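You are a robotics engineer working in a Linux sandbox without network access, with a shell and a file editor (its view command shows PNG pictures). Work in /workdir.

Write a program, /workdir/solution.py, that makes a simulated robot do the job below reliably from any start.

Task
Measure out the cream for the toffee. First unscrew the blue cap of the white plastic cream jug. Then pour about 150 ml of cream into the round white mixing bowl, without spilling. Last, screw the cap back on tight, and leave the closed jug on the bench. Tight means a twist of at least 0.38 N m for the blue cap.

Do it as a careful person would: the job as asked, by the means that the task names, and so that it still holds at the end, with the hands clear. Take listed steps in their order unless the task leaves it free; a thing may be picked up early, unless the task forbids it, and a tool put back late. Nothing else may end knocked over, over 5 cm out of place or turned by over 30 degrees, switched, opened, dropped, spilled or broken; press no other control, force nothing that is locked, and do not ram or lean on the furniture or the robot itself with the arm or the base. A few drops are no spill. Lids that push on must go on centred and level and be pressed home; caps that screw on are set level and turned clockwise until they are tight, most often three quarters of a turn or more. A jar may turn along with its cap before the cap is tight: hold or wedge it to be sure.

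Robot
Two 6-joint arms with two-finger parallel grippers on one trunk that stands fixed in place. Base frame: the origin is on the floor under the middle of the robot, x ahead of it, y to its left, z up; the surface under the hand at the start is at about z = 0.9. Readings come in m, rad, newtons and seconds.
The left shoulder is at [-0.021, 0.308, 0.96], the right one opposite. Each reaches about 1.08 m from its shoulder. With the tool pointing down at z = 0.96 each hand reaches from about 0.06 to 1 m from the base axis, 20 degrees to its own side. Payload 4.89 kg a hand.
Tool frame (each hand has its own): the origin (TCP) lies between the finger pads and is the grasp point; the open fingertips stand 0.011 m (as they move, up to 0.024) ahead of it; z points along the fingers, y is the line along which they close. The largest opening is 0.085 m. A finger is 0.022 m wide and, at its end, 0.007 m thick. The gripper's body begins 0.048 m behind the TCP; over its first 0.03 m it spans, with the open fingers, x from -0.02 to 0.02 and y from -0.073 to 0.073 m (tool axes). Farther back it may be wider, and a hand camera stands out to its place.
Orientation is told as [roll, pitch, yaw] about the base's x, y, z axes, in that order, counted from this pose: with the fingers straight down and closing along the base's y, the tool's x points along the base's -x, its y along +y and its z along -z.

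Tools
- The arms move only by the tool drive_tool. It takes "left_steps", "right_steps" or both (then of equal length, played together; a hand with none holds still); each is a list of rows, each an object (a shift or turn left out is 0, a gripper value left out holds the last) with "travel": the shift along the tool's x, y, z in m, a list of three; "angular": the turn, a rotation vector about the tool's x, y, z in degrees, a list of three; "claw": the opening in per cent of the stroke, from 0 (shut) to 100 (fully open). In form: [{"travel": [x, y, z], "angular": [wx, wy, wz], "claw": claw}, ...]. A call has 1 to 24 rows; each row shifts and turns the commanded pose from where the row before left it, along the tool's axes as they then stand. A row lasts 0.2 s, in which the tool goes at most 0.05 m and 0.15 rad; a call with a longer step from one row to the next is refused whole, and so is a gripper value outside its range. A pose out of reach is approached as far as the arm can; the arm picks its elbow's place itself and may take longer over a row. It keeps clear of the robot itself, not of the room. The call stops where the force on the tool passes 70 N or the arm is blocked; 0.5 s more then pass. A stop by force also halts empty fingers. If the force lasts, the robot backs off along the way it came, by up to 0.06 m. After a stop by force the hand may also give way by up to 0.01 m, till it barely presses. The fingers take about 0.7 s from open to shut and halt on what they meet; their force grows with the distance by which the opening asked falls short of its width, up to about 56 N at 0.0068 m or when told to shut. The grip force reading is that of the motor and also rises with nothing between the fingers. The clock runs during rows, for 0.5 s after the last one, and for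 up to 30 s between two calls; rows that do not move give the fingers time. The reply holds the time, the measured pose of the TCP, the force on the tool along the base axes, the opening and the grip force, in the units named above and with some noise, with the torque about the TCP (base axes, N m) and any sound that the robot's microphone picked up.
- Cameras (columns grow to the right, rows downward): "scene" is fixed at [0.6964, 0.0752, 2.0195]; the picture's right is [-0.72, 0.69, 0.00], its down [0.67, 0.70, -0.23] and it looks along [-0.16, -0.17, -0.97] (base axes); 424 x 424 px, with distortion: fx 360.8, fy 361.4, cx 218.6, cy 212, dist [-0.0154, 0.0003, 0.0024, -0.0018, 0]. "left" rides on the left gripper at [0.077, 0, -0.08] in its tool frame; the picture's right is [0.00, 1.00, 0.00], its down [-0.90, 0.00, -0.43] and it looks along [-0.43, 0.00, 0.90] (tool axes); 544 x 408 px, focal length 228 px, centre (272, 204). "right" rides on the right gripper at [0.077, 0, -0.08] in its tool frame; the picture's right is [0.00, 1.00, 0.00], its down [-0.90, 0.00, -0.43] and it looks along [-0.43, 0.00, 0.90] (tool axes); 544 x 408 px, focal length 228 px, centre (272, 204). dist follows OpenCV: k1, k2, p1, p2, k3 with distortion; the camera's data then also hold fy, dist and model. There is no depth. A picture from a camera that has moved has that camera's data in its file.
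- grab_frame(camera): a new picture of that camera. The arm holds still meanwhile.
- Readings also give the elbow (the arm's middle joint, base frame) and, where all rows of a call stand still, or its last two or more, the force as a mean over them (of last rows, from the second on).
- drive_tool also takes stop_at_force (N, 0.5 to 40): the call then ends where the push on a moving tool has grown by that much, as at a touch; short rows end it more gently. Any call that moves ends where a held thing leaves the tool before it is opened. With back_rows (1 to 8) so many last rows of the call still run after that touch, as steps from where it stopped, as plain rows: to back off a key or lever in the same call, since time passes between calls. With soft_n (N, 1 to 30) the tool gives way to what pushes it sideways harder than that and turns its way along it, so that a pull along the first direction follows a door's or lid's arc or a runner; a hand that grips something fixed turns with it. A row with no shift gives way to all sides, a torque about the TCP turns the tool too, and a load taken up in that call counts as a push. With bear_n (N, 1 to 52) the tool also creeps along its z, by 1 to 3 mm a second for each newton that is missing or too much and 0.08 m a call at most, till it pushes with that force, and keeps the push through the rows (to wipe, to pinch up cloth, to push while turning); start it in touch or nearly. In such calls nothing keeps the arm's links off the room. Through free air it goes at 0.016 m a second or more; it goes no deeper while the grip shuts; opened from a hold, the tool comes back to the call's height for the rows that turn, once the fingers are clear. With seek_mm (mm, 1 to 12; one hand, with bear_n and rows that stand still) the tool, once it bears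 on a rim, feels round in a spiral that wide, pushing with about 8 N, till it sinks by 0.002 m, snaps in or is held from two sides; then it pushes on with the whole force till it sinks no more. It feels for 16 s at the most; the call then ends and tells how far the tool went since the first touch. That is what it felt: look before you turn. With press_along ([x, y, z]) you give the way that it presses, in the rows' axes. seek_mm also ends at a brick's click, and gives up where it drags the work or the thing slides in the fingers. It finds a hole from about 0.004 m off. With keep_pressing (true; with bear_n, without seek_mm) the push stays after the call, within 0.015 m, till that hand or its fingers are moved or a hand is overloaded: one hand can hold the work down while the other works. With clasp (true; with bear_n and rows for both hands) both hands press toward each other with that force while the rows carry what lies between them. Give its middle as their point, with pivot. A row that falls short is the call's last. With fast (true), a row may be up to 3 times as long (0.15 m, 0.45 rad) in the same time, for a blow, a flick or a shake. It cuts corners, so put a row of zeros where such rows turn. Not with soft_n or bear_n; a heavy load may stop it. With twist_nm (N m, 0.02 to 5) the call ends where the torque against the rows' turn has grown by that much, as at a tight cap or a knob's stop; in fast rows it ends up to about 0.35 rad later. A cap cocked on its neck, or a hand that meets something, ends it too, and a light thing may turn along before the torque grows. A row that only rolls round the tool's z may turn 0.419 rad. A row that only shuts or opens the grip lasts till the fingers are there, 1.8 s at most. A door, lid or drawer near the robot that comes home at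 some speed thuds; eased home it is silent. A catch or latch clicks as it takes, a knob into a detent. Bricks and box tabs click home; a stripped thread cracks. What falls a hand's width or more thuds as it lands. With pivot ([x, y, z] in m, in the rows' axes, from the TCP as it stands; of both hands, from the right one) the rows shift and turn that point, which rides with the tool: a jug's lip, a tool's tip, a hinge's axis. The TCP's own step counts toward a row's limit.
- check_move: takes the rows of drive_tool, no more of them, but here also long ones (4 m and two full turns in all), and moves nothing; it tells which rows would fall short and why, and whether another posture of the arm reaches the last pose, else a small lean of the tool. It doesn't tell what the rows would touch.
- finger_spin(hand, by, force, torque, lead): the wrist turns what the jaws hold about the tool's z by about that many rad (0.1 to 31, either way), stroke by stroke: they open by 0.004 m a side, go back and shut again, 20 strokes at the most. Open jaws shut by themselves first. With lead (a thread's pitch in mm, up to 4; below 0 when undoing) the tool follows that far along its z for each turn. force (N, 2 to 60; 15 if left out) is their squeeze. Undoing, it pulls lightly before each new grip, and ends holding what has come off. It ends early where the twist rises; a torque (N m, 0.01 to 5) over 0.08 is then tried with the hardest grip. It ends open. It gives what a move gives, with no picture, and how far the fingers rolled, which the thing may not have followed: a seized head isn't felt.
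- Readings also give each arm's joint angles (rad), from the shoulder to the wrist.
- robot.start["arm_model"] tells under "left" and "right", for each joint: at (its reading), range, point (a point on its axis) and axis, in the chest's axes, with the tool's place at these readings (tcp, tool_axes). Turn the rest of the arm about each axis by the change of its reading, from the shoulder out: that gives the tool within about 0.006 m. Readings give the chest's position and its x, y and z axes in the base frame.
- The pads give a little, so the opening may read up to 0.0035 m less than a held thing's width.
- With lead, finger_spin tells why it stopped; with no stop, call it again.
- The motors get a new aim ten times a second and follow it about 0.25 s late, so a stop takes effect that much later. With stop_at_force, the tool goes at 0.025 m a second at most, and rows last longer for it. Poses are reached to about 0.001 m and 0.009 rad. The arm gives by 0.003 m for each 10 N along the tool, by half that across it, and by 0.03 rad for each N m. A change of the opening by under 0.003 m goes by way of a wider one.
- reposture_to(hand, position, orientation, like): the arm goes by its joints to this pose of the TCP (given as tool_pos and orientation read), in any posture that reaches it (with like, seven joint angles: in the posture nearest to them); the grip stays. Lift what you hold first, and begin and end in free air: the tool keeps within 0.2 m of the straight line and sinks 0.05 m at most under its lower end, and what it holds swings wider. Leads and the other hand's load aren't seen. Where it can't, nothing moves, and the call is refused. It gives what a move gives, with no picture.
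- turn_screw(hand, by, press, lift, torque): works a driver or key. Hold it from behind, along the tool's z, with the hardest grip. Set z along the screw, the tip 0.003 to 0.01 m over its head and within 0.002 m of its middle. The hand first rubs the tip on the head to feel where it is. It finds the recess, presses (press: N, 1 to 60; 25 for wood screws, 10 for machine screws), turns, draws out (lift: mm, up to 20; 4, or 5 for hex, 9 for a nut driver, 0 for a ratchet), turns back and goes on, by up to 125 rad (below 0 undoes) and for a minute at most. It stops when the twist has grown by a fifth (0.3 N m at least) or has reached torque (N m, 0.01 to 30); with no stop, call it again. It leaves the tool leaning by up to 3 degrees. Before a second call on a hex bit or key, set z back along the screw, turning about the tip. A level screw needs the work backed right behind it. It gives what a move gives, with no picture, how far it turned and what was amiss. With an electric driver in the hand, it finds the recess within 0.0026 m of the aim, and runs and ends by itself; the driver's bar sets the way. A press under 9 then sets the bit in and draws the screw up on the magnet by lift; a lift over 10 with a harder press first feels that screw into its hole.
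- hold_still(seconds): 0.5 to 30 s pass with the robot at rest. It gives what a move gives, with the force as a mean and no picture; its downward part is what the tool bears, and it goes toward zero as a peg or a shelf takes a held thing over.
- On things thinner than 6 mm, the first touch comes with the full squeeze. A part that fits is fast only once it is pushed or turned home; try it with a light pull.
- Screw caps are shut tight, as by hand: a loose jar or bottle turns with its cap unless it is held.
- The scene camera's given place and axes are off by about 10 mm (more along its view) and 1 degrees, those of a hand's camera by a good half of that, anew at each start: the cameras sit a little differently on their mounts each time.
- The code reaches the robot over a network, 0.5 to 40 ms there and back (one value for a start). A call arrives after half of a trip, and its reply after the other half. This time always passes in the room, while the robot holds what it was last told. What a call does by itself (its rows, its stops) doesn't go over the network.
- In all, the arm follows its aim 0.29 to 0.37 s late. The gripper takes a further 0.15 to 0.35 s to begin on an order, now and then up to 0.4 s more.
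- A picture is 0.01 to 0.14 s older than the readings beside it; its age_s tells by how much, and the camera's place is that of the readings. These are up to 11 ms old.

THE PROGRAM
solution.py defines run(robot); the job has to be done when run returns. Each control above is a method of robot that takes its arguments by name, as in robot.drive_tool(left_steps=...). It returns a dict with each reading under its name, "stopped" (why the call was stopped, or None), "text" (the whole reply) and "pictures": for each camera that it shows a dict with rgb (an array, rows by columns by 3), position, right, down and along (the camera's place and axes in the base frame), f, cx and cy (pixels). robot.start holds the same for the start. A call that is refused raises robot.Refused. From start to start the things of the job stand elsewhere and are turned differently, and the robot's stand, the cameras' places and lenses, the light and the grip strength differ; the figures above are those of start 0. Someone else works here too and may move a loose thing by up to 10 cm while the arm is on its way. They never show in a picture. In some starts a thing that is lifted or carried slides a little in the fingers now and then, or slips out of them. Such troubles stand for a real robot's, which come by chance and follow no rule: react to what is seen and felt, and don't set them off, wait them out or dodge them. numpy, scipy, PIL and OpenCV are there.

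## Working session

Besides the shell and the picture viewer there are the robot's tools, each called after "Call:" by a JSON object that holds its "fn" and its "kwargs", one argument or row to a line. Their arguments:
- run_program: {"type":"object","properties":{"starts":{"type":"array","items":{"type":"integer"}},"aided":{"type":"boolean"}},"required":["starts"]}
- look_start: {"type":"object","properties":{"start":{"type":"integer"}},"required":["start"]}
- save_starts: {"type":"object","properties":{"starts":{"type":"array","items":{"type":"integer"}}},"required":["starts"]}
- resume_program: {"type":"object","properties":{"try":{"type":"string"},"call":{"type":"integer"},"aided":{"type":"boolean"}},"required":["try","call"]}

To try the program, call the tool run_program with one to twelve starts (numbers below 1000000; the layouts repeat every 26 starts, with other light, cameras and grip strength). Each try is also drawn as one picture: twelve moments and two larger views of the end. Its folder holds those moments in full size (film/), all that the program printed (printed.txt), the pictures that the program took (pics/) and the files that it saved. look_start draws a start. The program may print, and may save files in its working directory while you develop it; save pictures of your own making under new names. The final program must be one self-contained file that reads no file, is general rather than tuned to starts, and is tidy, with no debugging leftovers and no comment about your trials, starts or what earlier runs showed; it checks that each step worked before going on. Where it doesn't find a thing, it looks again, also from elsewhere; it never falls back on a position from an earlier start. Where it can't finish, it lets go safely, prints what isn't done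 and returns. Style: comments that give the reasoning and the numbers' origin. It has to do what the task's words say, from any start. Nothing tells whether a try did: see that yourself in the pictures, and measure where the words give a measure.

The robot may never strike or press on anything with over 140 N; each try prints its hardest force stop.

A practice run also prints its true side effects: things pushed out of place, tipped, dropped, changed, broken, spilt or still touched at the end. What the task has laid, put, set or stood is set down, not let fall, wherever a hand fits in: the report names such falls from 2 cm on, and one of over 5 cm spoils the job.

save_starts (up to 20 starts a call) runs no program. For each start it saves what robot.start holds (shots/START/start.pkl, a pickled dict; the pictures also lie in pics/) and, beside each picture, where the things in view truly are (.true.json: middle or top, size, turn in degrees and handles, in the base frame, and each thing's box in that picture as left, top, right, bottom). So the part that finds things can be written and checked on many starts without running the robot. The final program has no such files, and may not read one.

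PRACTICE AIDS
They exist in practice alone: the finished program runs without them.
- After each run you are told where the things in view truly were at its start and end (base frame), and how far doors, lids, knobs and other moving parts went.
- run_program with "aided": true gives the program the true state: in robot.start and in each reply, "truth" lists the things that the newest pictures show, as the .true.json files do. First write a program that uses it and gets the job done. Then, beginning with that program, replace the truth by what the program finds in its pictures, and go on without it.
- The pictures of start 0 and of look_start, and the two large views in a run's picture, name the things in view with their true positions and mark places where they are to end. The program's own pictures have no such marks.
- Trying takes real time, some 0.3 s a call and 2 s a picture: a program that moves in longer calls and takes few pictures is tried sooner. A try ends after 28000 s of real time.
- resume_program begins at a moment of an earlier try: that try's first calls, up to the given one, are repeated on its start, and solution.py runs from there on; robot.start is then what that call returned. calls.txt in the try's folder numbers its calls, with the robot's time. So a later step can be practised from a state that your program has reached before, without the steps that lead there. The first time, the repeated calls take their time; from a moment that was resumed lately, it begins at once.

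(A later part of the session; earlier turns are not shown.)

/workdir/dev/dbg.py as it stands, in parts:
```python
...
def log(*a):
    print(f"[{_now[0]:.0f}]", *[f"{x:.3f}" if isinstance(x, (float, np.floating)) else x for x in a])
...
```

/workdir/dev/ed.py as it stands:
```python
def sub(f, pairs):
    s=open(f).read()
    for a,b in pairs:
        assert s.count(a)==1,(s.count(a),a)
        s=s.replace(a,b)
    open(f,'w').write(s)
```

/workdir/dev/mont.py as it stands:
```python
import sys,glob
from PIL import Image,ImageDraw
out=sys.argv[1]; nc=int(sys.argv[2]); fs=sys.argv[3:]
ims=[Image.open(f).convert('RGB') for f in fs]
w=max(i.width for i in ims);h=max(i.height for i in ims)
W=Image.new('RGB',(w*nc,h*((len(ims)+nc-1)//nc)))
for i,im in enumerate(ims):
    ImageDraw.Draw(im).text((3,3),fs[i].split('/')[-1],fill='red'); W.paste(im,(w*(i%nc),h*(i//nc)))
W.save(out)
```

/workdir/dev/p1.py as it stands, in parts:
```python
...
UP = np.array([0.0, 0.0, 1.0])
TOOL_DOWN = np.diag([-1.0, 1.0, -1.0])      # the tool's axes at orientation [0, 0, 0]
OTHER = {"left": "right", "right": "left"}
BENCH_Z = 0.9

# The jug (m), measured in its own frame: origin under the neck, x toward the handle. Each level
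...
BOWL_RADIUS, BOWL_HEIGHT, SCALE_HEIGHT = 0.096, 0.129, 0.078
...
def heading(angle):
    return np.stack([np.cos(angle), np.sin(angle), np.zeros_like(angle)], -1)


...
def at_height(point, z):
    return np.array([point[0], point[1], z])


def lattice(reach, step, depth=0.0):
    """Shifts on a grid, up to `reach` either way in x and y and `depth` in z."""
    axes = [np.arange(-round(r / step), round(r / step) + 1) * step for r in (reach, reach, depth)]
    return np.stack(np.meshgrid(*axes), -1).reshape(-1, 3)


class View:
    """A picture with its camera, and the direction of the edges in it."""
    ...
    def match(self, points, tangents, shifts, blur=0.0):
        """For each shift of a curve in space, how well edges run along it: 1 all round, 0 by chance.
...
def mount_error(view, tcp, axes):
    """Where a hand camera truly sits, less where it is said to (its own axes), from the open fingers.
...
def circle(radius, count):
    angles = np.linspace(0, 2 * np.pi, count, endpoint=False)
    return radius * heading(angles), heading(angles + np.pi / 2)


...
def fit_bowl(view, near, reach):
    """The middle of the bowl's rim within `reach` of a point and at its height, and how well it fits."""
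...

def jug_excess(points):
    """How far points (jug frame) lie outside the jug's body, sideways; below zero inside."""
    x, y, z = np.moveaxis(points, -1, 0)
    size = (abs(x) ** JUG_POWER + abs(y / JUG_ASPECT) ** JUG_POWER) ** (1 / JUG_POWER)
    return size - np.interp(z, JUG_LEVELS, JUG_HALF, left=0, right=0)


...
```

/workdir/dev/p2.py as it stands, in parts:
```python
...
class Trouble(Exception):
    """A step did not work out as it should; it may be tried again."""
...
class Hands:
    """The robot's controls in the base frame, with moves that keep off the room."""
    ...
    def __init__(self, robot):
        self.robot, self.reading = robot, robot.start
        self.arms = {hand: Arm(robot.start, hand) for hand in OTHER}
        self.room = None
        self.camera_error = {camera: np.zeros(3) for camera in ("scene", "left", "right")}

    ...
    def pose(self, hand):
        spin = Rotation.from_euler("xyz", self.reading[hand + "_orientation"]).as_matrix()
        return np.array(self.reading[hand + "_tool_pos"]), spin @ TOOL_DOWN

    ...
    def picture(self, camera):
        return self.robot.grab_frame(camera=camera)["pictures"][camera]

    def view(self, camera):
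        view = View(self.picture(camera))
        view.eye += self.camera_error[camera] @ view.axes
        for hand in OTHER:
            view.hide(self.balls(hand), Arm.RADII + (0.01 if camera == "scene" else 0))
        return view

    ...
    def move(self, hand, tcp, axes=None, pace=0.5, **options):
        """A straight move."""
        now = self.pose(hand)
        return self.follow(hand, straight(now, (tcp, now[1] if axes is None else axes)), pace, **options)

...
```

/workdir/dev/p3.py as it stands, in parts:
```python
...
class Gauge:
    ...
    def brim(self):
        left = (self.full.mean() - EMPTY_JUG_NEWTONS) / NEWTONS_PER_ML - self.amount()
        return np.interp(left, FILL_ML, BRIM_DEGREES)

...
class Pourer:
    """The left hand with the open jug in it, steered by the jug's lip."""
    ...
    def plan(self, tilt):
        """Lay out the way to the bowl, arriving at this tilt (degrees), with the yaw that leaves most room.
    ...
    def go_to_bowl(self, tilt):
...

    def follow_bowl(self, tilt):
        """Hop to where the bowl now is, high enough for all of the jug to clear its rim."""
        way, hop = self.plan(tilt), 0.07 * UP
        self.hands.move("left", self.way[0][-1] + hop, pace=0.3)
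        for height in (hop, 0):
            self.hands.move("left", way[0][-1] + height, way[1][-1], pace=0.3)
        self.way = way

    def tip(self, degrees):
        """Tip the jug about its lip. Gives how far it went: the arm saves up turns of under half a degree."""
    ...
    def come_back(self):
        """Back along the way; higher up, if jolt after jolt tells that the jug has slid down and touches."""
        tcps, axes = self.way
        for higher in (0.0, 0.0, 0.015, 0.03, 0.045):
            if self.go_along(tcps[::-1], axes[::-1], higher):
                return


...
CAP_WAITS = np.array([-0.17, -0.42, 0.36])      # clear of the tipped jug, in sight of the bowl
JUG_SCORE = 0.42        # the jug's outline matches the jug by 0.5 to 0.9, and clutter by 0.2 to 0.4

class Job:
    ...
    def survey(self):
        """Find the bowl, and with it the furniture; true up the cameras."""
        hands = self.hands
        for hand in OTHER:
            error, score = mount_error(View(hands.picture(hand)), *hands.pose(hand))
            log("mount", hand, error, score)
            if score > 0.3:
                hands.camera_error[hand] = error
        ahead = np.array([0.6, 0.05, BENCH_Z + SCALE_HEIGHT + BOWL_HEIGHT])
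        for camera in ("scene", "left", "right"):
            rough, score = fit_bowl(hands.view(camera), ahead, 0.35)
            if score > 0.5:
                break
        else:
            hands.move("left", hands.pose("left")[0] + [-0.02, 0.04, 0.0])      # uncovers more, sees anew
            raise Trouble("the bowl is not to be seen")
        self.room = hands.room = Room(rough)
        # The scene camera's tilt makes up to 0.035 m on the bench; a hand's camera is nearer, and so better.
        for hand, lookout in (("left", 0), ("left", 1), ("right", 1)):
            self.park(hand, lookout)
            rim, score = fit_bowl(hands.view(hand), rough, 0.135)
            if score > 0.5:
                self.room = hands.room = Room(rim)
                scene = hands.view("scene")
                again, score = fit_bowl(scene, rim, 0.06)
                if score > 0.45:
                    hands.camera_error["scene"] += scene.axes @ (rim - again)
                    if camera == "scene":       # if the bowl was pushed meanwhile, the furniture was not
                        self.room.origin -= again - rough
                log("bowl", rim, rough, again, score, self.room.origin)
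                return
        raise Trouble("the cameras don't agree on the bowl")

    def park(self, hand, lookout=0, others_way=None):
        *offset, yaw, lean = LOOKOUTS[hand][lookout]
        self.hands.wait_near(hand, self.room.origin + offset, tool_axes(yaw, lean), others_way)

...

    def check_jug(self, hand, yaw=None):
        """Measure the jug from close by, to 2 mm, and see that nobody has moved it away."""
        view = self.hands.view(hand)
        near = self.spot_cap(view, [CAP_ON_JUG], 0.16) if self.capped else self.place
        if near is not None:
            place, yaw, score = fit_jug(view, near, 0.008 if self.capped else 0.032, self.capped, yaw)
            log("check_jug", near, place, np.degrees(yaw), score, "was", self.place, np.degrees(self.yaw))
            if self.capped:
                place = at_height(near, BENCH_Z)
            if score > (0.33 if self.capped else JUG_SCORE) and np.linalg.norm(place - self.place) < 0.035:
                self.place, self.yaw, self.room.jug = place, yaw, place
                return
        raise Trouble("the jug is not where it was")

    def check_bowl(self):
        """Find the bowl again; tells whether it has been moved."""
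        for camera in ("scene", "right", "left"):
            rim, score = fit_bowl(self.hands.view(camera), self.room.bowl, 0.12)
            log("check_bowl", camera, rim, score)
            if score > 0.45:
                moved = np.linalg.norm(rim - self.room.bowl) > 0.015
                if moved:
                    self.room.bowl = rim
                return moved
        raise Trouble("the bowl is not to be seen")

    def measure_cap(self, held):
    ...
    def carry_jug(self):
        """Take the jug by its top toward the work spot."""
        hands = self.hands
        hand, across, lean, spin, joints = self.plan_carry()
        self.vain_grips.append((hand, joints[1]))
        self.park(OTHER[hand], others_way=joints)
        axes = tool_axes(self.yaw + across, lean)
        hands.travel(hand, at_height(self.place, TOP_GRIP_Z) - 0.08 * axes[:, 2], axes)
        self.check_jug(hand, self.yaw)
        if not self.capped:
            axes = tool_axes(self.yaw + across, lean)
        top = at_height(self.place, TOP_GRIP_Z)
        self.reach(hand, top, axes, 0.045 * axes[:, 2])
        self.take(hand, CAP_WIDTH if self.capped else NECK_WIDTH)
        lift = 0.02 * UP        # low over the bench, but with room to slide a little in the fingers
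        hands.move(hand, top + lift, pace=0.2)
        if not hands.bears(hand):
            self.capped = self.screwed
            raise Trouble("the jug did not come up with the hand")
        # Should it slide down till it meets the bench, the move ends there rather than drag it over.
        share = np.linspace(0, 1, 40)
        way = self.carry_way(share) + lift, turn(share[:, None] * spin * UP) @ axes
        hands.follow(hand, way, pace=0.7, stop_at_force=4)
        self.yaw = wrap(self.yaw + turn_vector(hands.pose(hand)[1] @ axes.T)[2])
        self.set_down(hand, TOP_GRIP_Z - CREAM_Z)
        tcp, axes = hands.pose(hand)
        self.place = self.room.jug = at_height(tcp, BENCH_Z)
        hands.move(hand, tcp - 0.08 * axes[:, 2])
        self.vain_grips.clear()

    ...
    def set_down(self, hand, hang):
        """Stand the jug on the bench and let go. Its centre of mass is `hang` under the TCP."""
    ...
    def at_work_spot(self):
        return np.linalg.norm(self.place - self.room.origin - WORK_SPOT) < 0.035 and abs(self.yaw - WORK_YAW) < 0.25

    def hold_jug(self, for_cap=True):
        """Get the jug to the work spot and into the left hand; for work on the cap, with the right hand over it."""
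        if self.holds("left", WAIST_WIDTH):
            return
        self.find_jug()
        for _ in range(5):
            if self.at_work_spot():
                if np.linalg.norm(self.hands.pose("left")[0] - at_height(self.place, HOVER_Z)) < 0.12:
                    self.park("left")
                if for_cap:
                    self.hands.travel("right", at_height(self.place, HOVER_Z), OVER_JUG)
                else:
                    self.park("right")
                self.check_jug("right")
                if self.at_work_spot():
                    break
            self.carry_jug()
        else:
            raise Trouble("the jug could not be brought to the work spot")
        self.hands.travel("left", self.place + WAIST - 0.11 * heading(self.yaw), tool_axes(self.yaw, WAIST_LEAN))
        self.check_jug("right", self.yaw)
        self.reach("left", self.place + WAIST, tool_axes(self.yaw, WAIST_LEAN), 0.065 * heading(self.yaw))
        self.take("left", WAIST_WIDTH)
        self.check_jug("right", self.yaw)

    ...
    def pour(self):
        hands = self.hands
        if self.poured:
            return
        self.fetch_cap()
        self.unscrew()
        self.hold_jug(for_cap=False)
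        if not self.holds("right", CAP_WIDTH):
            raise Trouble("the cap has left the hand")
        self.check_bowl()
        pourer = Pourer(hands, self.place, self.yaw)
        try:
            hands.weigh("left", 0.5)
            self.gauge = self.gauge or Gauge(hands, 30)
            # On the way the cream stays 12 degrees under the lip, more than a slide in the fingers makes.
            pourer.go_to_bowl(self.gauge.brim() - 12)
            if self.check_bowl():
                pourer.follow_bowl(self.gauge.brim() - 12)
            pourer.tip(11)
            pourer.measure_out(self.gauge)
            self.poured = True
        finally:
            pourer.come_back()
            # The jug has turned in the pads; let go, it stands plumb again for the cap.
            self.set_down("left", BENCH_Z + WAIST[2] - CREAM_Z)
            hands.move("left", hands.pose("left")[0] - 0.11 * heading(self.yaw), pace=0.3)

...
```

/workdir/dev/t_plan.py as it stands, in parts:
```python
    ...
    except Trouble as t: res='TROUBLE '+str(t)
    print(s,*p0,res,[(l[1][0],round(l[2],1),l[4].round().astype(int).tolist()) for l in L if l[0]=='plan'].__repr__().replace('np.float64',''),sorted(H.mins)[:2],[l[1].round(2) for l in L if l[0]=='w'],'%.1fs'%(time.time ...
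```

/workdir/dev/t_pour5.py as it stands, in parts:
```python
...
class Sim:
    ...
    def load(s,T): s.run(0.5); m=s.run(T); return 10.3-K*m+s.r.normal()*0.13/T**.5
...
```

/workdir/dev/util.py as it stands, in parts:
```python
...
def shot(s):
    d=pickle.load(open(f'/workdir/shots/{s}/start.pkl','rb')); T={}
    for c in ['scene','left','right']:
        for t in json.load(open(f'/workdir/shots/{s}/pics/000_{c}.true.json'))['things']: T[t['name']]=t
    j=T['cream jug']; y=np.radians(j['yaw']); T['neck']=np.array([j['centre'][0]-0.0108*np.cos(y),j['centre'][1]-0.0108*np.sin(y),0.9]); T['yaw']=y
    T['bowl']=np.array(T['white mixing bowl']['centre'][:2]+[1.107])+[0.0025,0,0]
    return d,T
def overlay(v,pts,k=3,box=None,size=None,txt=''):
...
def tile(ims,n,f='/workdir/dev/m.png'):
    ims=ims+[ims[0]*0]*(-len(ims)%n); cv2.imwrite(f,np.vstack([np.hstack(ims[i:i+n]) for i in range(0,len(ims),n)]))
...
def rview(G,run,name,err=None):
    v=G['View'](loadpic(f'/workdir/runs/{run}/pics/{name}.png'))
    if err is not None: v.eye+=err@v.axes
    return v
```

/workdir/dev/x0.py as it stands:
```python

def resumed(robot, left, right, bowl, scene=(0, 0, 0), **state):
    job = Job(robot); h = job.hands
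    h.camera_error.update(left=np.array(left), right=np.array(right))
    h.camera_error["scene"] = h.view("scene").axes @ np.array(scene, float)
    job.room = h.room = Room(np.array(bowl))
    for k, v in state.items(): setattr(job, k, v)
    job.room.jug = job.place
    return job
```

```bash
cd /workdir; cat > dev/t19.py <<'E'
import sys; sys.path.insert(0,'/workdir/dev')
from util import *
exec(open('dev/p1.py').read()+open('dev/p2.py').read()+open('dev/p3.py').read())
run='036_start4011'; G=globals()
d,T=shot(7)
err={}
for h,n in (('left','001_left'),('right','002_right')):
    R=Rotation.from_euler('xyz',d[h+'_orientation']).as_matrix()@TOOL_DOWN
    err[h],s=mount_error(rview(G,run,n),np.array(d[h+'_tool_pos']),R); print(h,err[h],s)
ahead=np.array([0.6,0.05,1.107]); ims=[]
v=rview(G,run,'003_scene'); r,s=fit_bowl(v,ahead,.35); print('scene',r,s); ims.append(overlay(v,r+circle(BOWL_RADIUS,60)[0],size=400,txt='003 %.2f'%s))
v=rview(G,run,'004_left',err['left']); r,s=fit_bowl(v,ahead,.35); print('left',r,s); ims.append(overlay(v,r+circle(BOWL_RADIUS,60)[0],size=400,txt='004 %.2f'%s))
v=rview(G,run,'006_left',err['left']); rim,s=fit_bowl(v,r,.135); print('left',rim,s); ims.append(overlay(v,rim+circle(BOWL_RADIUS,60)[0],size=400,txt='006 %.2f'%s))
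v=rview(G,run,'007_scene'); ag,s=fit_bowl(v,rim,.06); print('again',ag,s); ims.append(overlay(v,ag+circle(BOWL_RADIUS,60)[0],size=400,txt='007 %.2f'%s))
es=v.axes@(rim-ag) if s>.45 else np.zeros(3)
b=rim
for n in ['057','067','095','127','135','161','188','193','235','260','276']:
    v=rview(G,run,n+'_scene',es); r,s=fit_bowl(v,b,.12); print(n,r,s)
    if len(ims)<8: ims.append(overlay(v,r+circle(BOWL_RADIUS,60)[0],size=400,txt=n+' %.2f'%s))
    if s>.45 and np.linalg.norm(r-b)>.015: b=r
tile(ims,4); print(T['bowl'])
E
python3 dev/t19.py
```

```text
left [-0.0039 -0.0198  0.0354] 0.1593154132040744
right [ 0.0096  0.0021 -0.039 ] 0.12743740286966634
scene [0.608 0.137 1.107] 0.4634731186046537
left [0.6   0.17  1.107] 0.5378219707205988
left [0.609 0.204 1.107] 0.5013820885272979
again [0.637 0.169 1.107] 0.518921820061949
057 [0.608 0.204 1.107] 0.5263119684910331
067 [0.729 0.305 1.107] 0.4581950078684363
095 [0.608 0.204 1.107] 0.5359886131026498
127 [0.608 0.204 1.107] 0.5324079567904785
135 [0.73  0.305 1.107] 0.4701449516180037
161 [0.608 0.204 1.107] 0.5304041137283033
188 [0.608 0.204 1.107] 0.5345237378211367
193 [0.731 0.304 1.107] 0.4678558606020171
235 [0.729 0.305 1.107] 0.46423798357916907
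260 [0.73  0.305 1.107] 0.4727329121173449
276 [0.73  0.305 1.107] 0.46441692527944456
[0.6445 0.172  1.107 ]
```

View /workdir/dev/m.png

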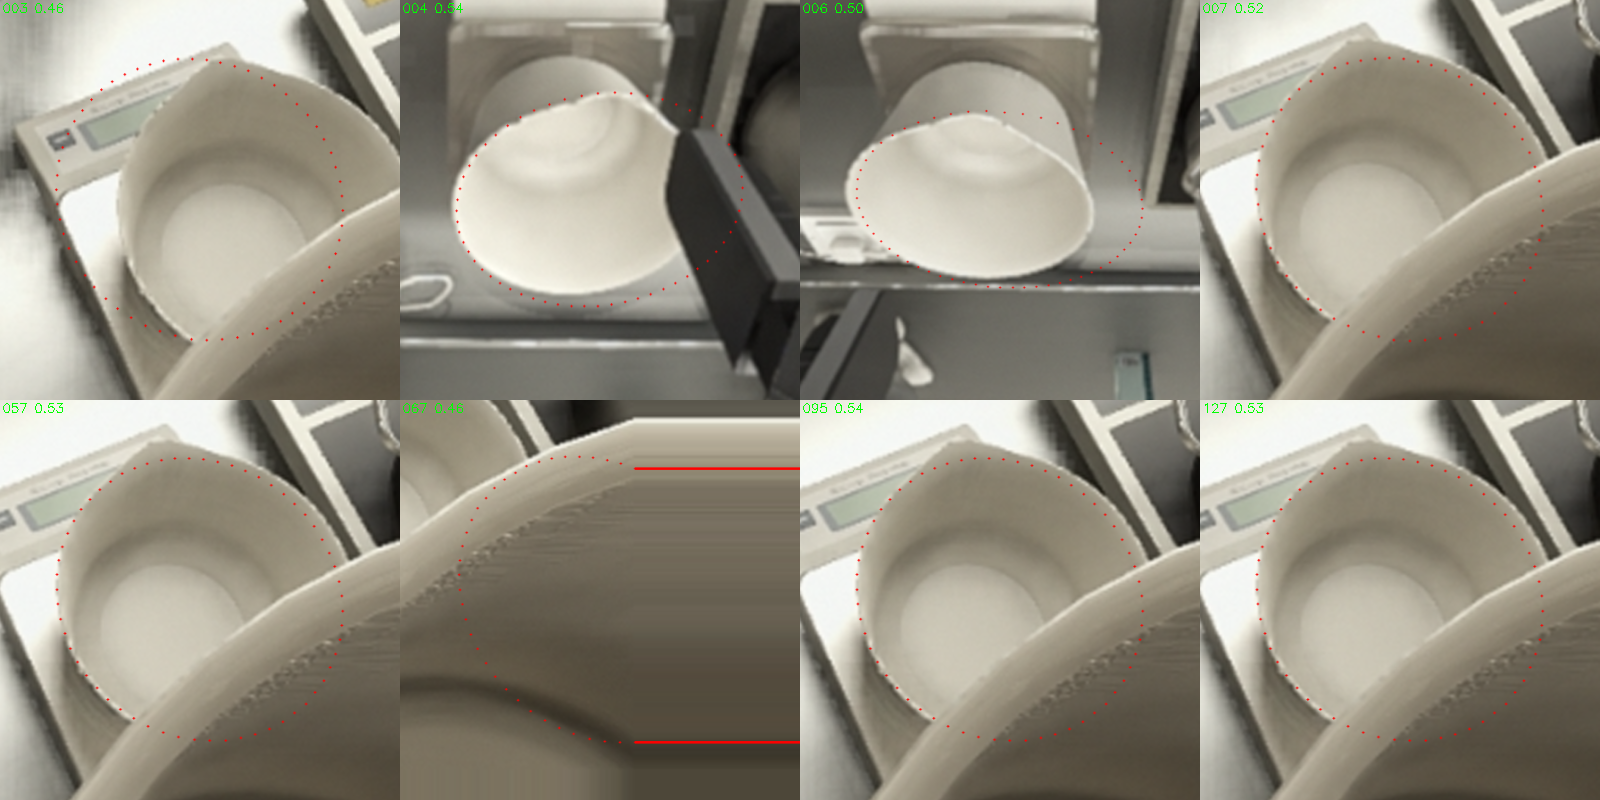

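Call:
{"fn": "save_starts", "kwargs": {
  "starts": [4011]
}}

```text
shots/4011: start.pkl, pics/000_scene.true.json, pics/000_right.true.json, pics/000_left.true.json
```

```bash
cd /workdir; sed -i 's/shot(7)/shot(4011)/' dev/t19.py; python3 dev/t19.py; cat runs/036_start4011/pics/006_left.json; python3 dev/mont.py dev/m2.png 3 runs/036_start4011/pics/{057_scene,067_scene,135_scene,085_right,094_right,193_scene}.png
```

```text
left [-0.0036 -0.0045 -0.0039] 0.5272635629644712
right [ 0.0036 -0.0033 -0.0003] 0.5517894950168605
scene [0.608 0.137 1.107] 0.4634731186046537
left [0.633 0.171 1.107] 0.6955482624797636
left [0.631 0.175 1.107] 0.8633101400294521
again [0.637 0.169 1.107] 0.5188696927927576
057 [0.63  0.175 1.107] 0.5259975962465581
067 [0.751 0.276 1.107] 0.4582462408012161
095 [0.63  0.175 1.107] 0.5356458339850418
127 [0.63  0.175 1.107] 0.5321141270716021
135 [0.752 0.276 1.107] 0.4700190022582631
161 [0.63  0.175 1.107] 0.5301868397430611
188 [0.63  0.175 1.107] 0.5342192874682455
193 [0.753 0.275 1.107] 0.4678846924940978
235 [0.751 0.276 1.107] 0.4643155074303462
260 [0.752 0.276 1.107] 0.4724532339781142
276 [0.752 0.276 1.107] 0.46421717537691026
[0.6445 0.172  1.107 ]
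{"position": [0.3107, 0.2521, 1.3616], "right": [-0.0017, 1.0, -0.0041], "down": [0.6635, 0.0042, 0.7481], "along": [0.7481, -0.0014, -0.6635], "f": 228.1, "cx": 272.0, "cy": 204.0, "age_s": 0.039}
```

View /workdir/dev/m2.png

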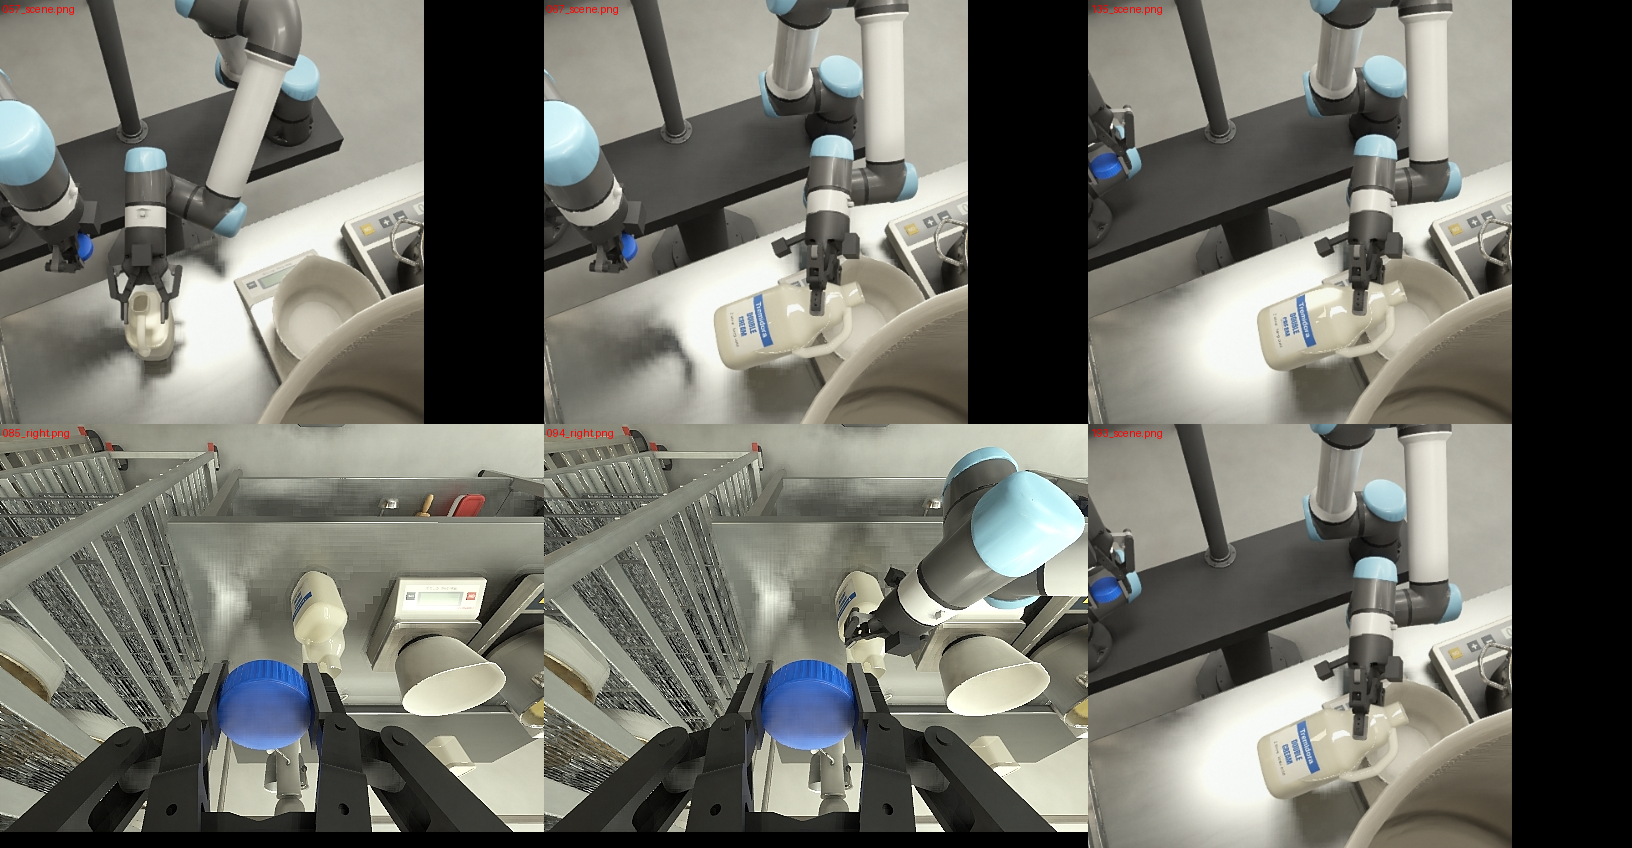

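```bash
cd /workdir; cat > dev/x6.py <<'E'

def run(robot):
    job = resumed(robot, [-0.0036,-0.0045,-0.0039], [0.0036,-0.0033,-0.0003], [0.631,0.175,1.107], (-0.006,0.006,0), capped=False, screwed=False)
    h = job.hands
    import pickle
    def snap(name):
        vs = [h.view(c) for c in ("scene", "right", "left")]
        pickle.dump([v.__dict__ for v in vs], open(name + ".pkl", "wb"))
    tcp, axes = h.pose("left")
    job.place = at_height(tcp, BENCH_Z); job.yaw = np.arctan2(axes[1, 2], axes[0, 2])
    snap("a")
    p = Pourer(h, job.place, job.yaw)
    p.go_to_bowl(67)
    snap("b")
    job.park("right")
    snap("c")
    p.come_back()
    job.set_down("left", 0.12)
    snap("d")
E
cat dev/p1.py dev/p2.py dev/p3.py dev/x0.py dev/x6.py dev/dbg.py > solution.py; sed -n 43,47p runs/036_start4011/calls.txt
```

```text
43 93.9 s drive_tool
44 95.4 s drive_tool
45 99.3 s drive_tool
46 99.3 s grab_frame
47 101.1 s drive_tool
```

Call:
{"fn": "resume_program", "kwargs": {
  "try": "036_start4011",
  "call": 45
}}

```text
start 4011: the program ran to its end; ended at 141 s after 28 calls; force stops 0; side effects: cream jug/cap is still touched; picture: runs/038_start4011/film.png
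truly, at the start (base frame, m): cream jug middle [0.489, -0.136, 1.024], turned 156.0 degrees; white mixing bowl middle [0.642, 0.172, 1.042], turned 180.0 degrees; blue cap middle [0.499, -0.14, 1.144], turned 156.0 degrees; bench scale tare key middle [0.5, 0.101, 0.939], slid to -0.0 (shut 0.0, open 0.002); round cake tin middle [0.434, -0.612, 1.183], turned -140.0 degrees
truly, at the end (base frame, m): cream jug middle [0.521, -0.128, 1.024], turned -22.0 degrees; white mixing bowl middle [0.642, 0.172, 1.042], turned 180.0 degrees; blue cap middle [0.3, -0.225, 1.319], turned 102.0 degrees; bench scale tare key middle [0.5, 0.101, 0.939], slid to -0.0 (shut 0.0, open 0.002); bench scale middle [0.603, 0.172, 0.939], turned -90.0 degrees; round cake tin middle [0.434, -0.612, 1.183], turned -140.0 degrees; perforated utensil pot middle [0.84, -0.12, 1.399], turned -163.0 degrees
truly, parts that move: bench scale tare key slides from 0 (shut) to 2 (open) mm: -0 at the start, -0 to -0 on the way, -0 at the end; hob power key slides from 0 (shut) to 2 (open) mm: -0 at the start, -0 to -0 on the way, -0 at the end; bench scale power key slides from 0 (shut) to 2 (open) mm: -0 at the start, -0 to -0 on the way, -0 at the end; hob plus key slides from 0 (shut) to 2 (open) mm: -0 at the start, -0 to -0 on the way, -0 at the end; hob minus key slides from 0 (shut) to 2 (open) mm: -0 at the start, -0 to -0 on the way, -0 at the end
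[101] pour plan 0.003 [0.6136 0.0763 1.1774]
[106]   STOP drive_tool stopped in row 8 (left hand): the force on the tool changed by as much as was asked; the commanded pose now li 
[136] set_down 10.373 [-2.9921  1.496   0.    ]
[140]   STOP drive_tool stopped in row 13 (left hand): the force on the tool changed by as much as was asked; the commanded pose now l 
[141] END real 104.030 cpu 1.382
```

```bash
cd /workdir; cp dev/final_v2.py solution.py; cat > dev/t20.py <<'E'
import sys; sys.path.insert(0,'/workdir/dev')
from util import *
exec(open('dev/p1.py').read()+open('dev/p2.py').read()+open('dev/p3.py').read())
ims=[]; b=np.array([0.631,0.175,1.107])
for n in 'abcd':
    for c,d in zip('srl',pickle.load(open(f'runs/038_start4011/{n}.pkl','rb'))):
        v=View.__new__(View); v.__dict__=d
        r,s=fit_bowl(v,b,.012); r2,s2=fit_bowl(v,b,.12); print(n,c,r,round(s,2),r2,round(s2,2))
        v.rgb=v.rgb*(0.6+0.4*v.free[...,None])
        ims.append(cv2.resize(overlay(v,r+circle(BOWL_RADIUS,60)[0],k=1,txt=n+c),(400,300),interpolation=cv2.INTER_AREA))
tile([ims[3*j+i] for i in range(3) for j in range(4)],4)
E
python3 dev/t20.py
```

```text
a s [0.63  0.175 1.107] 0.53 [0.63  0.175 1.107] 0.53
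a r [0.635 0.167 1.107] 0.62 [0.635 0.167 1.107] 0.62
a l [0.615 0.159 1.107] 0.0 [0.567 0.064 1.107] -0.01
b s [0.627 0.175 1.107] 0.29 [0.752 0.276 1.107] 0.46
b r [0.63  0.182 1.107] 0.25 [0.569 0.08  1.107] 0.35
b l [0.647 0.171 1.107] 0.32 [0.648 0.171 1.107] 0.32
c s [0.627 0.176 1.107] 0.29 [0.752 0.276 1.107] 0.47
c r [0.626 0.176 1.107] 0.24 [0.568 0.18  1.107] 0.39
c l [0.647 0.171 1.107] 0.31 [0.647 0.171 1.107] 0.31
d s [0.63  0.175 1.107] 0.53 [0.63  0.175 1.107] 0.53
d r [0.636 0.167 1.107] 0.91 [0.636 0.167 1.107] 0.91
d l [0.615 0.159 1.107] 0.0 [0.55  0.077 1.107] 0.05
```

View /workdir/dev/m.png

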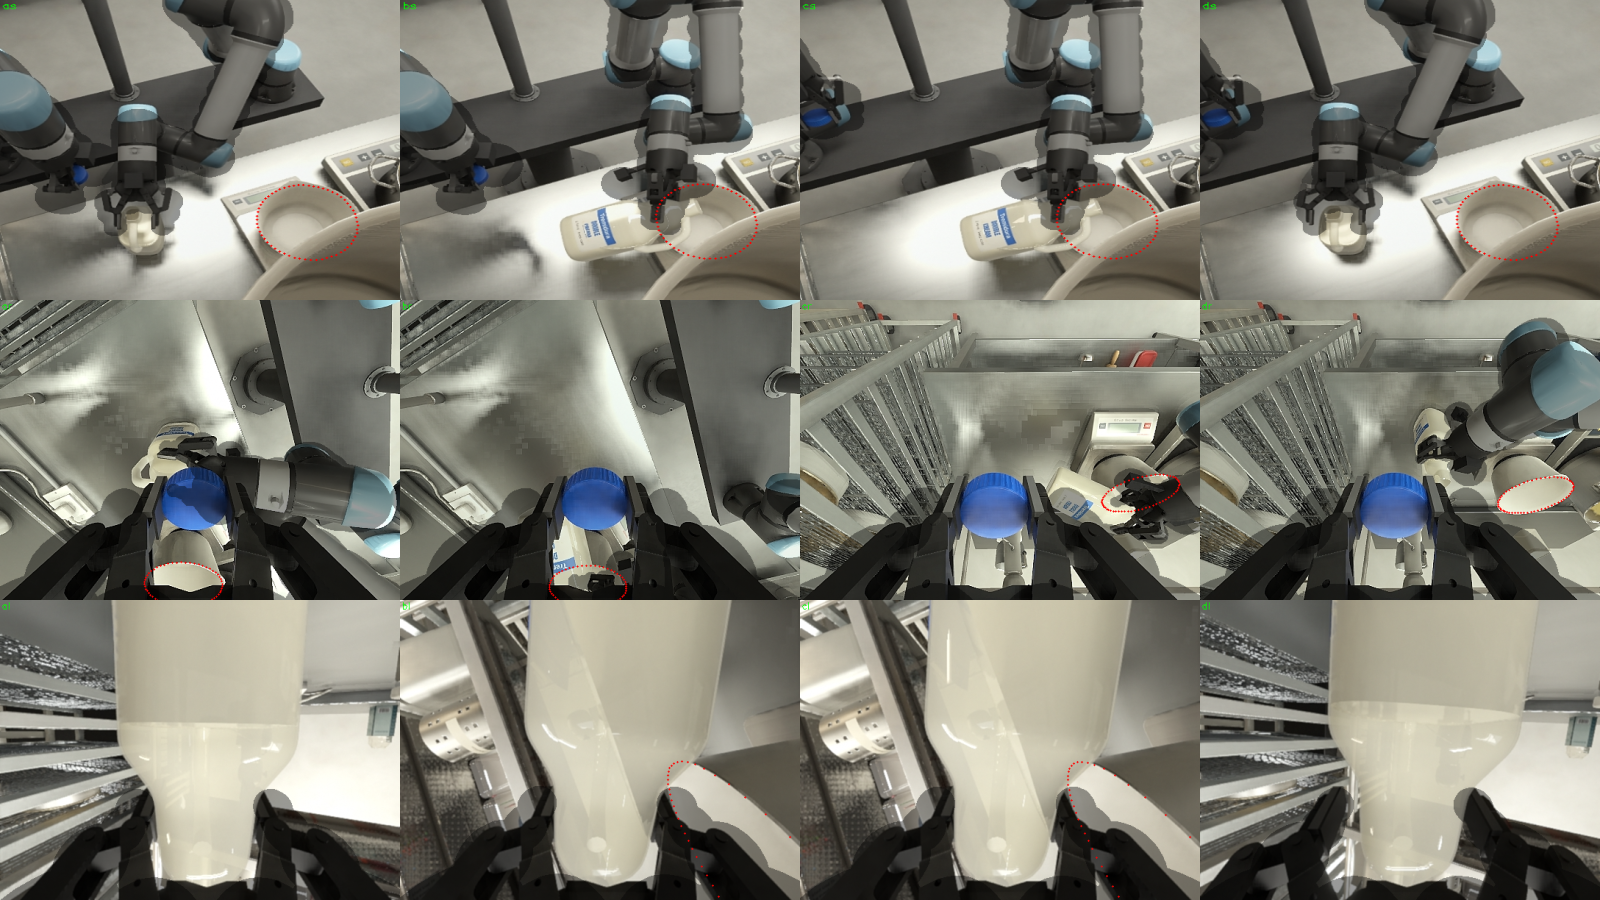

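```bash
cd /workdir; python3 - <<'E'
import sys; sys.path.insert(0,'dev')
from ed import sub
sub('/workdir/dev/p1.py',[('''def jug_excess(points):''','''def track_bowl(views, last):
    """How far the bowl has been pushed from `last`, and how well it fits there, summed over the pictures.

    Where much of the rim is hidden, some other arc may match as well in one picture. So the pictures
    vote, and the bowl counts as pushed only if another place wins clearly.
    """
    rim, tangents = circle(BOWL_RADIUS, 90)
    shifts = lattice(0.12, 0.003)
    far = np.linalg.norm(shifts, axis=1)
    scores = np.array([view.match(last + rim, tangents, shifts) for view in views])
    # Each camera votes for all within three steps of a match, as they disagree by that much.
    side = round(np.sqrt(len(shifts)))
    votes = ndimage.maximum_filter(scores.reshape(-1, side, side), (1, 7, 7)).sum(0).ravel() * (far < 0.12)
    unmoved = votes[far < 0.01].max()
    if votes.max() < unmoved + 0.2:
        return np.zeros(3), unmoved
    return shifts[(votes + scores.sum(0)).argmax()], votes.max()


def jug_excess(points):''')])
E
cat > dev/t21.py <<'E'
import sys; sys.path.insert(0,'/workdir/dev')
from util import *
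exec(open('dev/p1.py').read()+open('dev/p2.py').read()+open('dev/p3.py').read())
b=np.array([0.631,0.175,1.107]); rnd=np.random.default_rng(0)
def load(n):
    out=[]
    for d in pickle.load(open(f'runs/038_start4011/{n}.pkl','rb')):
        v=View.__new__(View); v.__dict__=d; out.append(v)
    return out
def stats(views,last):
    rim, tangents = circle(BOWL_RADIUS, 90); shifts = lattice(0.12, 0.003); far = np.linalg.norm(shifts, axis=1)
    scores = np.array([view.match(last + rim, tangents, shifts) for view in views])
    votes = ndimage.maximum_filter(scores.reshape(-1, 81, 81), (1, 7, 7)).sum(0).ravel() * (far < 0.12)
    return round(votes[far<.01].max(),2), round(votes[far>.035].max(),2)
if __name__=='__main__':
  for n in 'abcd':
    V=load(n); t=time.time(); print(n,track_bowl(V,b),time.time()-t,stats(V,b))
    for r in (.01,.02,.03,.04,.06,.1):
        res=[]
        for a in np.arange(8)*np.pi/4:
            last=b+r*heading(a); s,v=track_bowl(V,last); res.append(round(np.linalg.norm(last+s-b)*1000))
        print('  ',r,res)
E
python3 dev/t21.py | sed 's/np.float64//g'
```

```text
a (array([0., 0., 0.]), (1.1126730246907228)) 0.1619870662689209 ((1.11), (0.72))
   0.01 [10, 10, 10, 10, 10, 10, 10, 10]
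   0.02 [20, 20, 20, 20, 20, 20, 20, 20]
   0.03 [0, 0, 0, 0, 0, 0, 0, 0]
   0.04 [1, 2, 2, 2, 1, 2, 1, 2]
   0.06 [0, 3, 0, 3, 0, 1, 0, 1]
   0.1 [1, 2, 2, 2, 1, 2, 1, 2]
b (array([0., 0., 0.]), (0.8279785587670884)) 0.17302298545837402 ((0.83), (0.82))
   0.01 [10, 10, 10, 10, 10, 10, 10, 10]
   0.02 [20, 20, 20, 20, 20, 20, 114, 20]
   0.03 [4, 5, 4, 30, 30, 30, 115, 115]
   0.04 [5, 4, 5, 4, 40, 40, 117, 117]
   0.06 [4, 5, 4, 4, 115, 115, 115, 115]
   0.1 [5, 5, 203, 41, 115, 185, 116, 127]
c (array([0., 0., 0.]), (0.807428224857434)) 0.14285707473754883 ((0.81), (0.91))
   0.01 [10, 10, 10, 10, 10, 10, 10, 10]
   0.02 [55, 20, 57, 20, 20, 20, 20, 20]
   0.03 [54, 54, 57, 58, 30, 58, 57, 57]
   0.04 [56, 56, 57, 40, 40, 55, 57, 56]
   0.06 [54, 57, 57, 58, 60, 167, 171, 57]
   0.1 [5, 42, 57, 56, 55, 186, 181, 169]
d (array([0., 0., 0.]), (1.4299432503131846)) 0.17055344581604004 ((1.43), (0.85))
   0.01 [10, 10, 10, 10, 10, 10, 10, 10]
   0.02 [20, 20, 9, 10, 7, 20, 20, 20]
   0.03 [8, 8, 8, 8, 8, 8, 8, 9]
   0.04 [7, 9, 10, 9, 8, 9, 9, 8]
   0.06 [8, 11, 8, 8, 8, 9, 8, 9]
   0.1 [7, 9, 10, 8, 8, 9, 9, 9]
```

```bash
cd /workdir; ls shots | wc -l; cat > dev/t22.py <<'E'
import sys; sys.path.insert(0,'/workdir/dev')
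from util import *
import os
exec(open('dev/p1.py').read()+open('dev/p2.py').read()+open('dev/p3.py').read())
class Rb:
    def grab_frame(self,camera): return self.start
ahead=np.array([0.6,0.05,1.107])
S=sorted(map(int,sys.argv[1:] or os.listdir('shots')),key=lambda s:(s%26,s))
for s in S:
    d,T=shot(s); r=Rb(); r.start=d; H=Hands(r); out=[]; flag=False
    for c in ('scene','left','right'):
        if c!='scene': H.camera_error[c]=mount_error(View(H.picture(c)),*H.pose(c))[0]
        v=H.view(c); p,sc=fit_bowl(v,ahead,.35); e=np.linalg.norm(p-T['bowl']); out.append('%s %.2f %3.0f'%(c[0],sc,e*1000))
        if c=='scene':
            sh=lattice(.06,.003); m=v.match(T['bowl']+circle(BOWL_RADIUS,90)[0],circle(BOWL_RADIUS,90)[1],sh); i=m.argmax(); o=m[np.linalg.norm(sh-sh[i],axis=1)>.025].max()
            out.append('(near %.2f %2.0f second %.2f)'%(m[i],1000*np.linalg.norm(sh[i]),o)); flag=sc<.62 or m[i]-o<.25 or e>.045
    if flag or sys.argv[1:]: print(s%26,s,*out,flush=True)
E
time python3 dev/t22.py
```

```text
71
7 4011 s 0.46  51 (near 0.47  7 second 0.45) l 0.82  12 r 0.69  12
9 9 s 0.72  11 (near 0.69 12 second 0.46) l 0.86  12 r 0.96  16
25 25 s 0.69  17 (near 0.67 15 second 0.50) l 0.84   9 r 0.85  14
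25 1013 s 0.75  27 (near 0.74 27 second 0.52) l 0.81  13 r 0.86  20
25 1039 s 0.76  22 (near 0.75 23 second 0.55) l 0.79   7 r 0.78   2
real	5m12.853s
user	5m18.780s
sys	0m17.685s
```

```bash
cd /workdir; python3 - <<'E'
import sys; sys.path.insert(0,'dev')
from ed import sub
sub('/workdir/dev/p3.py',[
('''        for camera in ("scene", "left", "right"):
            rough, score = fit_bowl(hands.view(camera), ahead, 0.35)
            if score > 0.5:
                break
        else:
            hands.move(''','''        first_views = [hands.view(camera) for camera in CAMERAS]
        rough, score = max((fit_bowl(view, ahead, 0.35) for view in first_views), key=lambda fit: fit[1])
        if score < 0.5:
            hands.move('''),
('''                again, score = fit_bowl(scene, rim, 0.06)
                if score > 0.45:
                    hands.camera_error["scene"] += scene.axes @ (rim - again)
                    if camera == "scene":       # if the bowl was pushed meanwhile, the furniture was not
                        self.room.origin -= again - rough
''','''                again, score = fit_bowl(scene, rim, 0.06)
                if score > 0.6:     # where the shelf hides much of the bowl, other arcs match by up to 0.55
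                    hands.camera_error["scene"] += scene.axes @ (rim - again)
                    first_views[0].eye += rim - again
                # If the bowl was pushed since the first pictures, the furniture was not.
                self.room.origin += track_bowl(first_views, rim)[0]
'''),
('''        """Find the bowl again; tells whether it has been moved."""
        for camera in ("scene", "right", "left"):
            rim, score = fit_bowl(self.hands.view(camera), self.room.bowl, 0.12)
            log("check_bowl", camera, rim, score)
            if score > 0.45:
                moved = np.linalg.norm(rim - self.room.bowl) > 0.015
                if moved:
                    self.room.bowl = rim
                return moved
        raise Trouble("the bowl is not to be seen")
''','''        """Find the bowl again, while the jug is not in front of it."""
        shift, votes = self.look_at_bowl()
        if votes < 0.6:
            raise Trouble("the bowl is not to be seen")
        self.room.bowl = self.room.bowl + shift
'''),
('''    def check_bowl(self):
''','''    def look_at_bowl(self):
        return track_bowl([self.hands.view(camera) for camera in CAMERAS], self.room.bowl)

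    def check_bowl(self):
'''),
('''    def follow_bowl(self, tilt):
        """Hop to where the bowl now is, high enough for all of the jug to clear its rim."""
        way, hop = self.plan(tilt), 0.07 * UP
        self.hands.move("left", self.way[0][-1] + hop, pace=0.3)
        for height in (hop, 0):
            self.hands.move("left", way[0][-1] + height, way[1][-1], pace=0.3)
        self.way = way

''',''),
('''        self.check_bowl()
        pourer = Pourer(''','''        pourer = Pourer('''),
('''            # On the way the cream stays 12 degrees under the lip, more than a slide in the fingers makes.
            pourer.go_to_bowl(self.gauge.brim() - 12)
            if self.check_bowl():
                pourer.follow_bowl(self.gauge.brim() - 12)
''','''            self.check_bowl()
            # On the way the cream stays 12 degrees under the lip, more than a slide in the fingers makes.
            pourer.go_to_bowl(self.gauge.brim() - 12)
            if self.look_at_bowl()[0].any():    # it seems to have been pushed meanwhile: go back for a clear look
                pourer.come_back()
                self.check_bowl()
                pourer.go_to_bowl(self.gauge.brim() - 12)
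'''),
('''    def check_jug(self, hand, yaw=None):''','''    def check_jug(self, hand, yaw=None, leeway=0.035):'''),
('''0.008 if self.capped else 0.032, self.capped, yaw)''','''0.008 if self.capped else leeway, self.capped, yaw)'''),
('''np.linalg.norm(place - self.place) < 0.035:
                self.place,''','''np.linalg.norm(place - self.place) < leeway:
                self.place,'''),
('''        self.check_jug(hand, self.yaw)
        if not self.capped:
''','''        planned_for = self.place
        self.check_jug(hand, self.yaw, FAR_SIGHT_ERROR)
        if np.linalg.norm(self.place - planned_for) > 0.03:
            return
        if not self.capped:
'''),
('''        """Take the jug by its top toward the work spot."""''','''        """Take the jug by its top toward the work spot, unless a close look calls for a new plan."""'''),
('''                self.check_jug("right")
                if self.at_work_spot():''','''                self.check_jug("right", leeway=FAR_SIGHT_ERROR)
                if self.at_work_spot():'''),
('''JUG_SCORE = 0.42 ''','''FAR_SIGHT_ERROR = 0.06  # twice what the scene camera's mount makes, if it couldn't be trued up
JUG_SCORE = 0.42 '''),
])
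sub('/workdir/dev/p1.py',[('''OTHER = {"left": "right", "right": "left"}
''','''OTHER = {"left": "right", "right": "left"}
CAMERAS = ("scene", "left", "right")
''')])
sub('/workdir/dev/p2.py',[('''for camera in ("scene", "left", "right")}''','''for camera in CAMERAS}''')])
E
cat >> dev/dbg.py <<'E'
_tb = track_bowl
def track_bowl(views, last):
    r = _tb(views, last); log("track_bowl", *r); return r
E
```

```text
(no output)
```

Call:
{"fn": "save_starts", "kwargs": {
  "starts": [5000,5001,5002,5003,5004,5005,5006,5007,5008,5009,5010,5011,5012,5013,5014,5015,5016,5017,5018,5019]
}}

```text
shots/5000: start.pkl, pics/000_scene.true.json, pics/000_right.true.json, pics/000_left.true.json
shots/5001: start.pkl, pics/000_scene.true.json, pics/000_right.true.json, pics/000_left.true.json
shots/5002: start.pkl, pics/000_scene.true.json, pics/000_right.true.json, pics/000_left.true.json
shots/5003: start.pkl, pics/000_scene.true.json, pics/000_right.true.json, pics/000_left.true.json
shots/5004: start.pkl, pics/000_scene.true.json, pics/000_right.true.json, pics/000_left.true.json
shots/5005: start.pkl, pics/000_scene.true.json, pics/000_right.true.json, pics/000_left.true.json
shots/5006: start.pkl, pics/000_scene.true.json, pics/000_right.true.json, pics/000_left.true.json
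shots/5007: start.pkl, pics/000_scene.true.json, pics/000_right.true.json, pics/000_left.true.json
shots/5008: start.pkl, pics/000_scene.true.json, pics/000_right.true.json, pics/000_left.true.json
shots/5009: start.pkl, pics/000_scene.true.json, pics/000_right.true.json, pics/000_left.true.json
shots/5010: start.pkl, pics/000_scene.true.json, pics/000_right.true.json, pics/000_left.true.json
shots/5011: start.pkl, pics/000_scene.true.json, pics/000_right.true.json, pics/000_left.true.json
shots/5012: start.pkl, pics/000_scene.true.json, pics/000_right.true.json, pics/000_left.true.json
shots/5013: start.pkl, pics/000_scene.true.json, pics/000_right.true.json, pics/000_left.true.json
shots/5014: start.pkl, pics/000_scene.true.json, pics/000_right.true.json, pics/000_left.true.json
shots/5015: start.pkl, pics/000_scene.true.json, pics/000_right.true.json, pics/000_left.true.json
shots/5016: start.pkl, pics/000_scene.true.json, pics/000_right.true.json, pics/000_left.true.json
shots/5017: start.pkl, pics/000_scene.true.json, pics/000_right.true.json, pics/000_left.true.json
shots/5018: start.pkl, pics/000_scene.true.json, pics/000_right.true.json, pics/000_left.true.json
shots/5019: start.pkl, pics/000_scene.true.json, pics/000_right.true.json, pics/000_left.true.json
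```

Call:
{"fn": "save_starts", "kwargs": {
  "starts": [5020,5021,5022,5023,5024,5025,5026,5027,5028,5029,5030,5031,5032,5033,5034,5035,5036,5037,5038,5039]
}}

```text
shots/5020: start.pkl, pics/000_scene.true.json, pics/000_right.true.json, pics/000_left.true.json
shots/5021: start.pkl, pics/000_scene.true.json, pics/000_right.true.json, pics/000_left.true.json
shots/5022: start.pkl, pics/000_scene.true.json, pics/000_right.true.json, pics/000_left.true.json
shots/5023: start.pkl, pics/000_scene.true.json, pics/000_right.true.json, pics/000_left.true.json
shots/5024: start.pkl, pics/000_scene.true.json, pics/000_right.true.json, pics/000_left.true.json
shots/5025: start.pkl, pics/000_scene.true.json, pics/000_right.true.json, pics/000_left.true.json
shots/5026: start.pkl, pics/000_scene.true.json, pics/000_right.true.json, pics/000_left.true.json
shots/5027: start.pkl, pics/000_scene.true.json, pics/000_right.true.json, pics/000_left.true.json
shots/5028: start.pkl, pics/000_scene.true.json, pics/000_right.true.json, pics/000_left.true.json
shots/5029: start.pkl, pics/000_scene.true.json, pics/000_right.true.json, pics/000_left.true.json
shots/5030: start.pkl, pics/000_scene.true.json, pics/000_right.true.json, pics/000_left.true.json
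shots/5031: start.pkl, pics/000_scene.true.json, pics/000_right.true.json, pics/000_left.true.json
shots/5032: start.pkl, pics/000_scene.true.json, pics/000_right.true.json, pics/000_left.true.json
shots/5033: start.pkl, pics/000_scene.true.json, pics/000_right.true.json, pics/000_left.true.json
shots/5034: start.pkl, pics/000_scene.true.json, pics/000_right.true.json, pics/000_left.true.json
shots/5035: start.pkl, pics/000_scene.true.json, pics/000_right.true.json, pics/000_left.true.json
shots/5036: start.pkl, pics/000_scene.true.json, pics/000_right.true.json, pics/000_left.true.json
shots/5037: start.pkl, pics/000_scene.true.json, pics/000_right.true.json, pics/000_left.true.json
shots/5038: start.pkl, pics/000_scene.true.json, pics/000_right.true.json, pics/000_left.true.json
shots/5039: start.pkl, pics/000_scene.true.json, pics/000_right.true.json, pics/000_left.true.json
```

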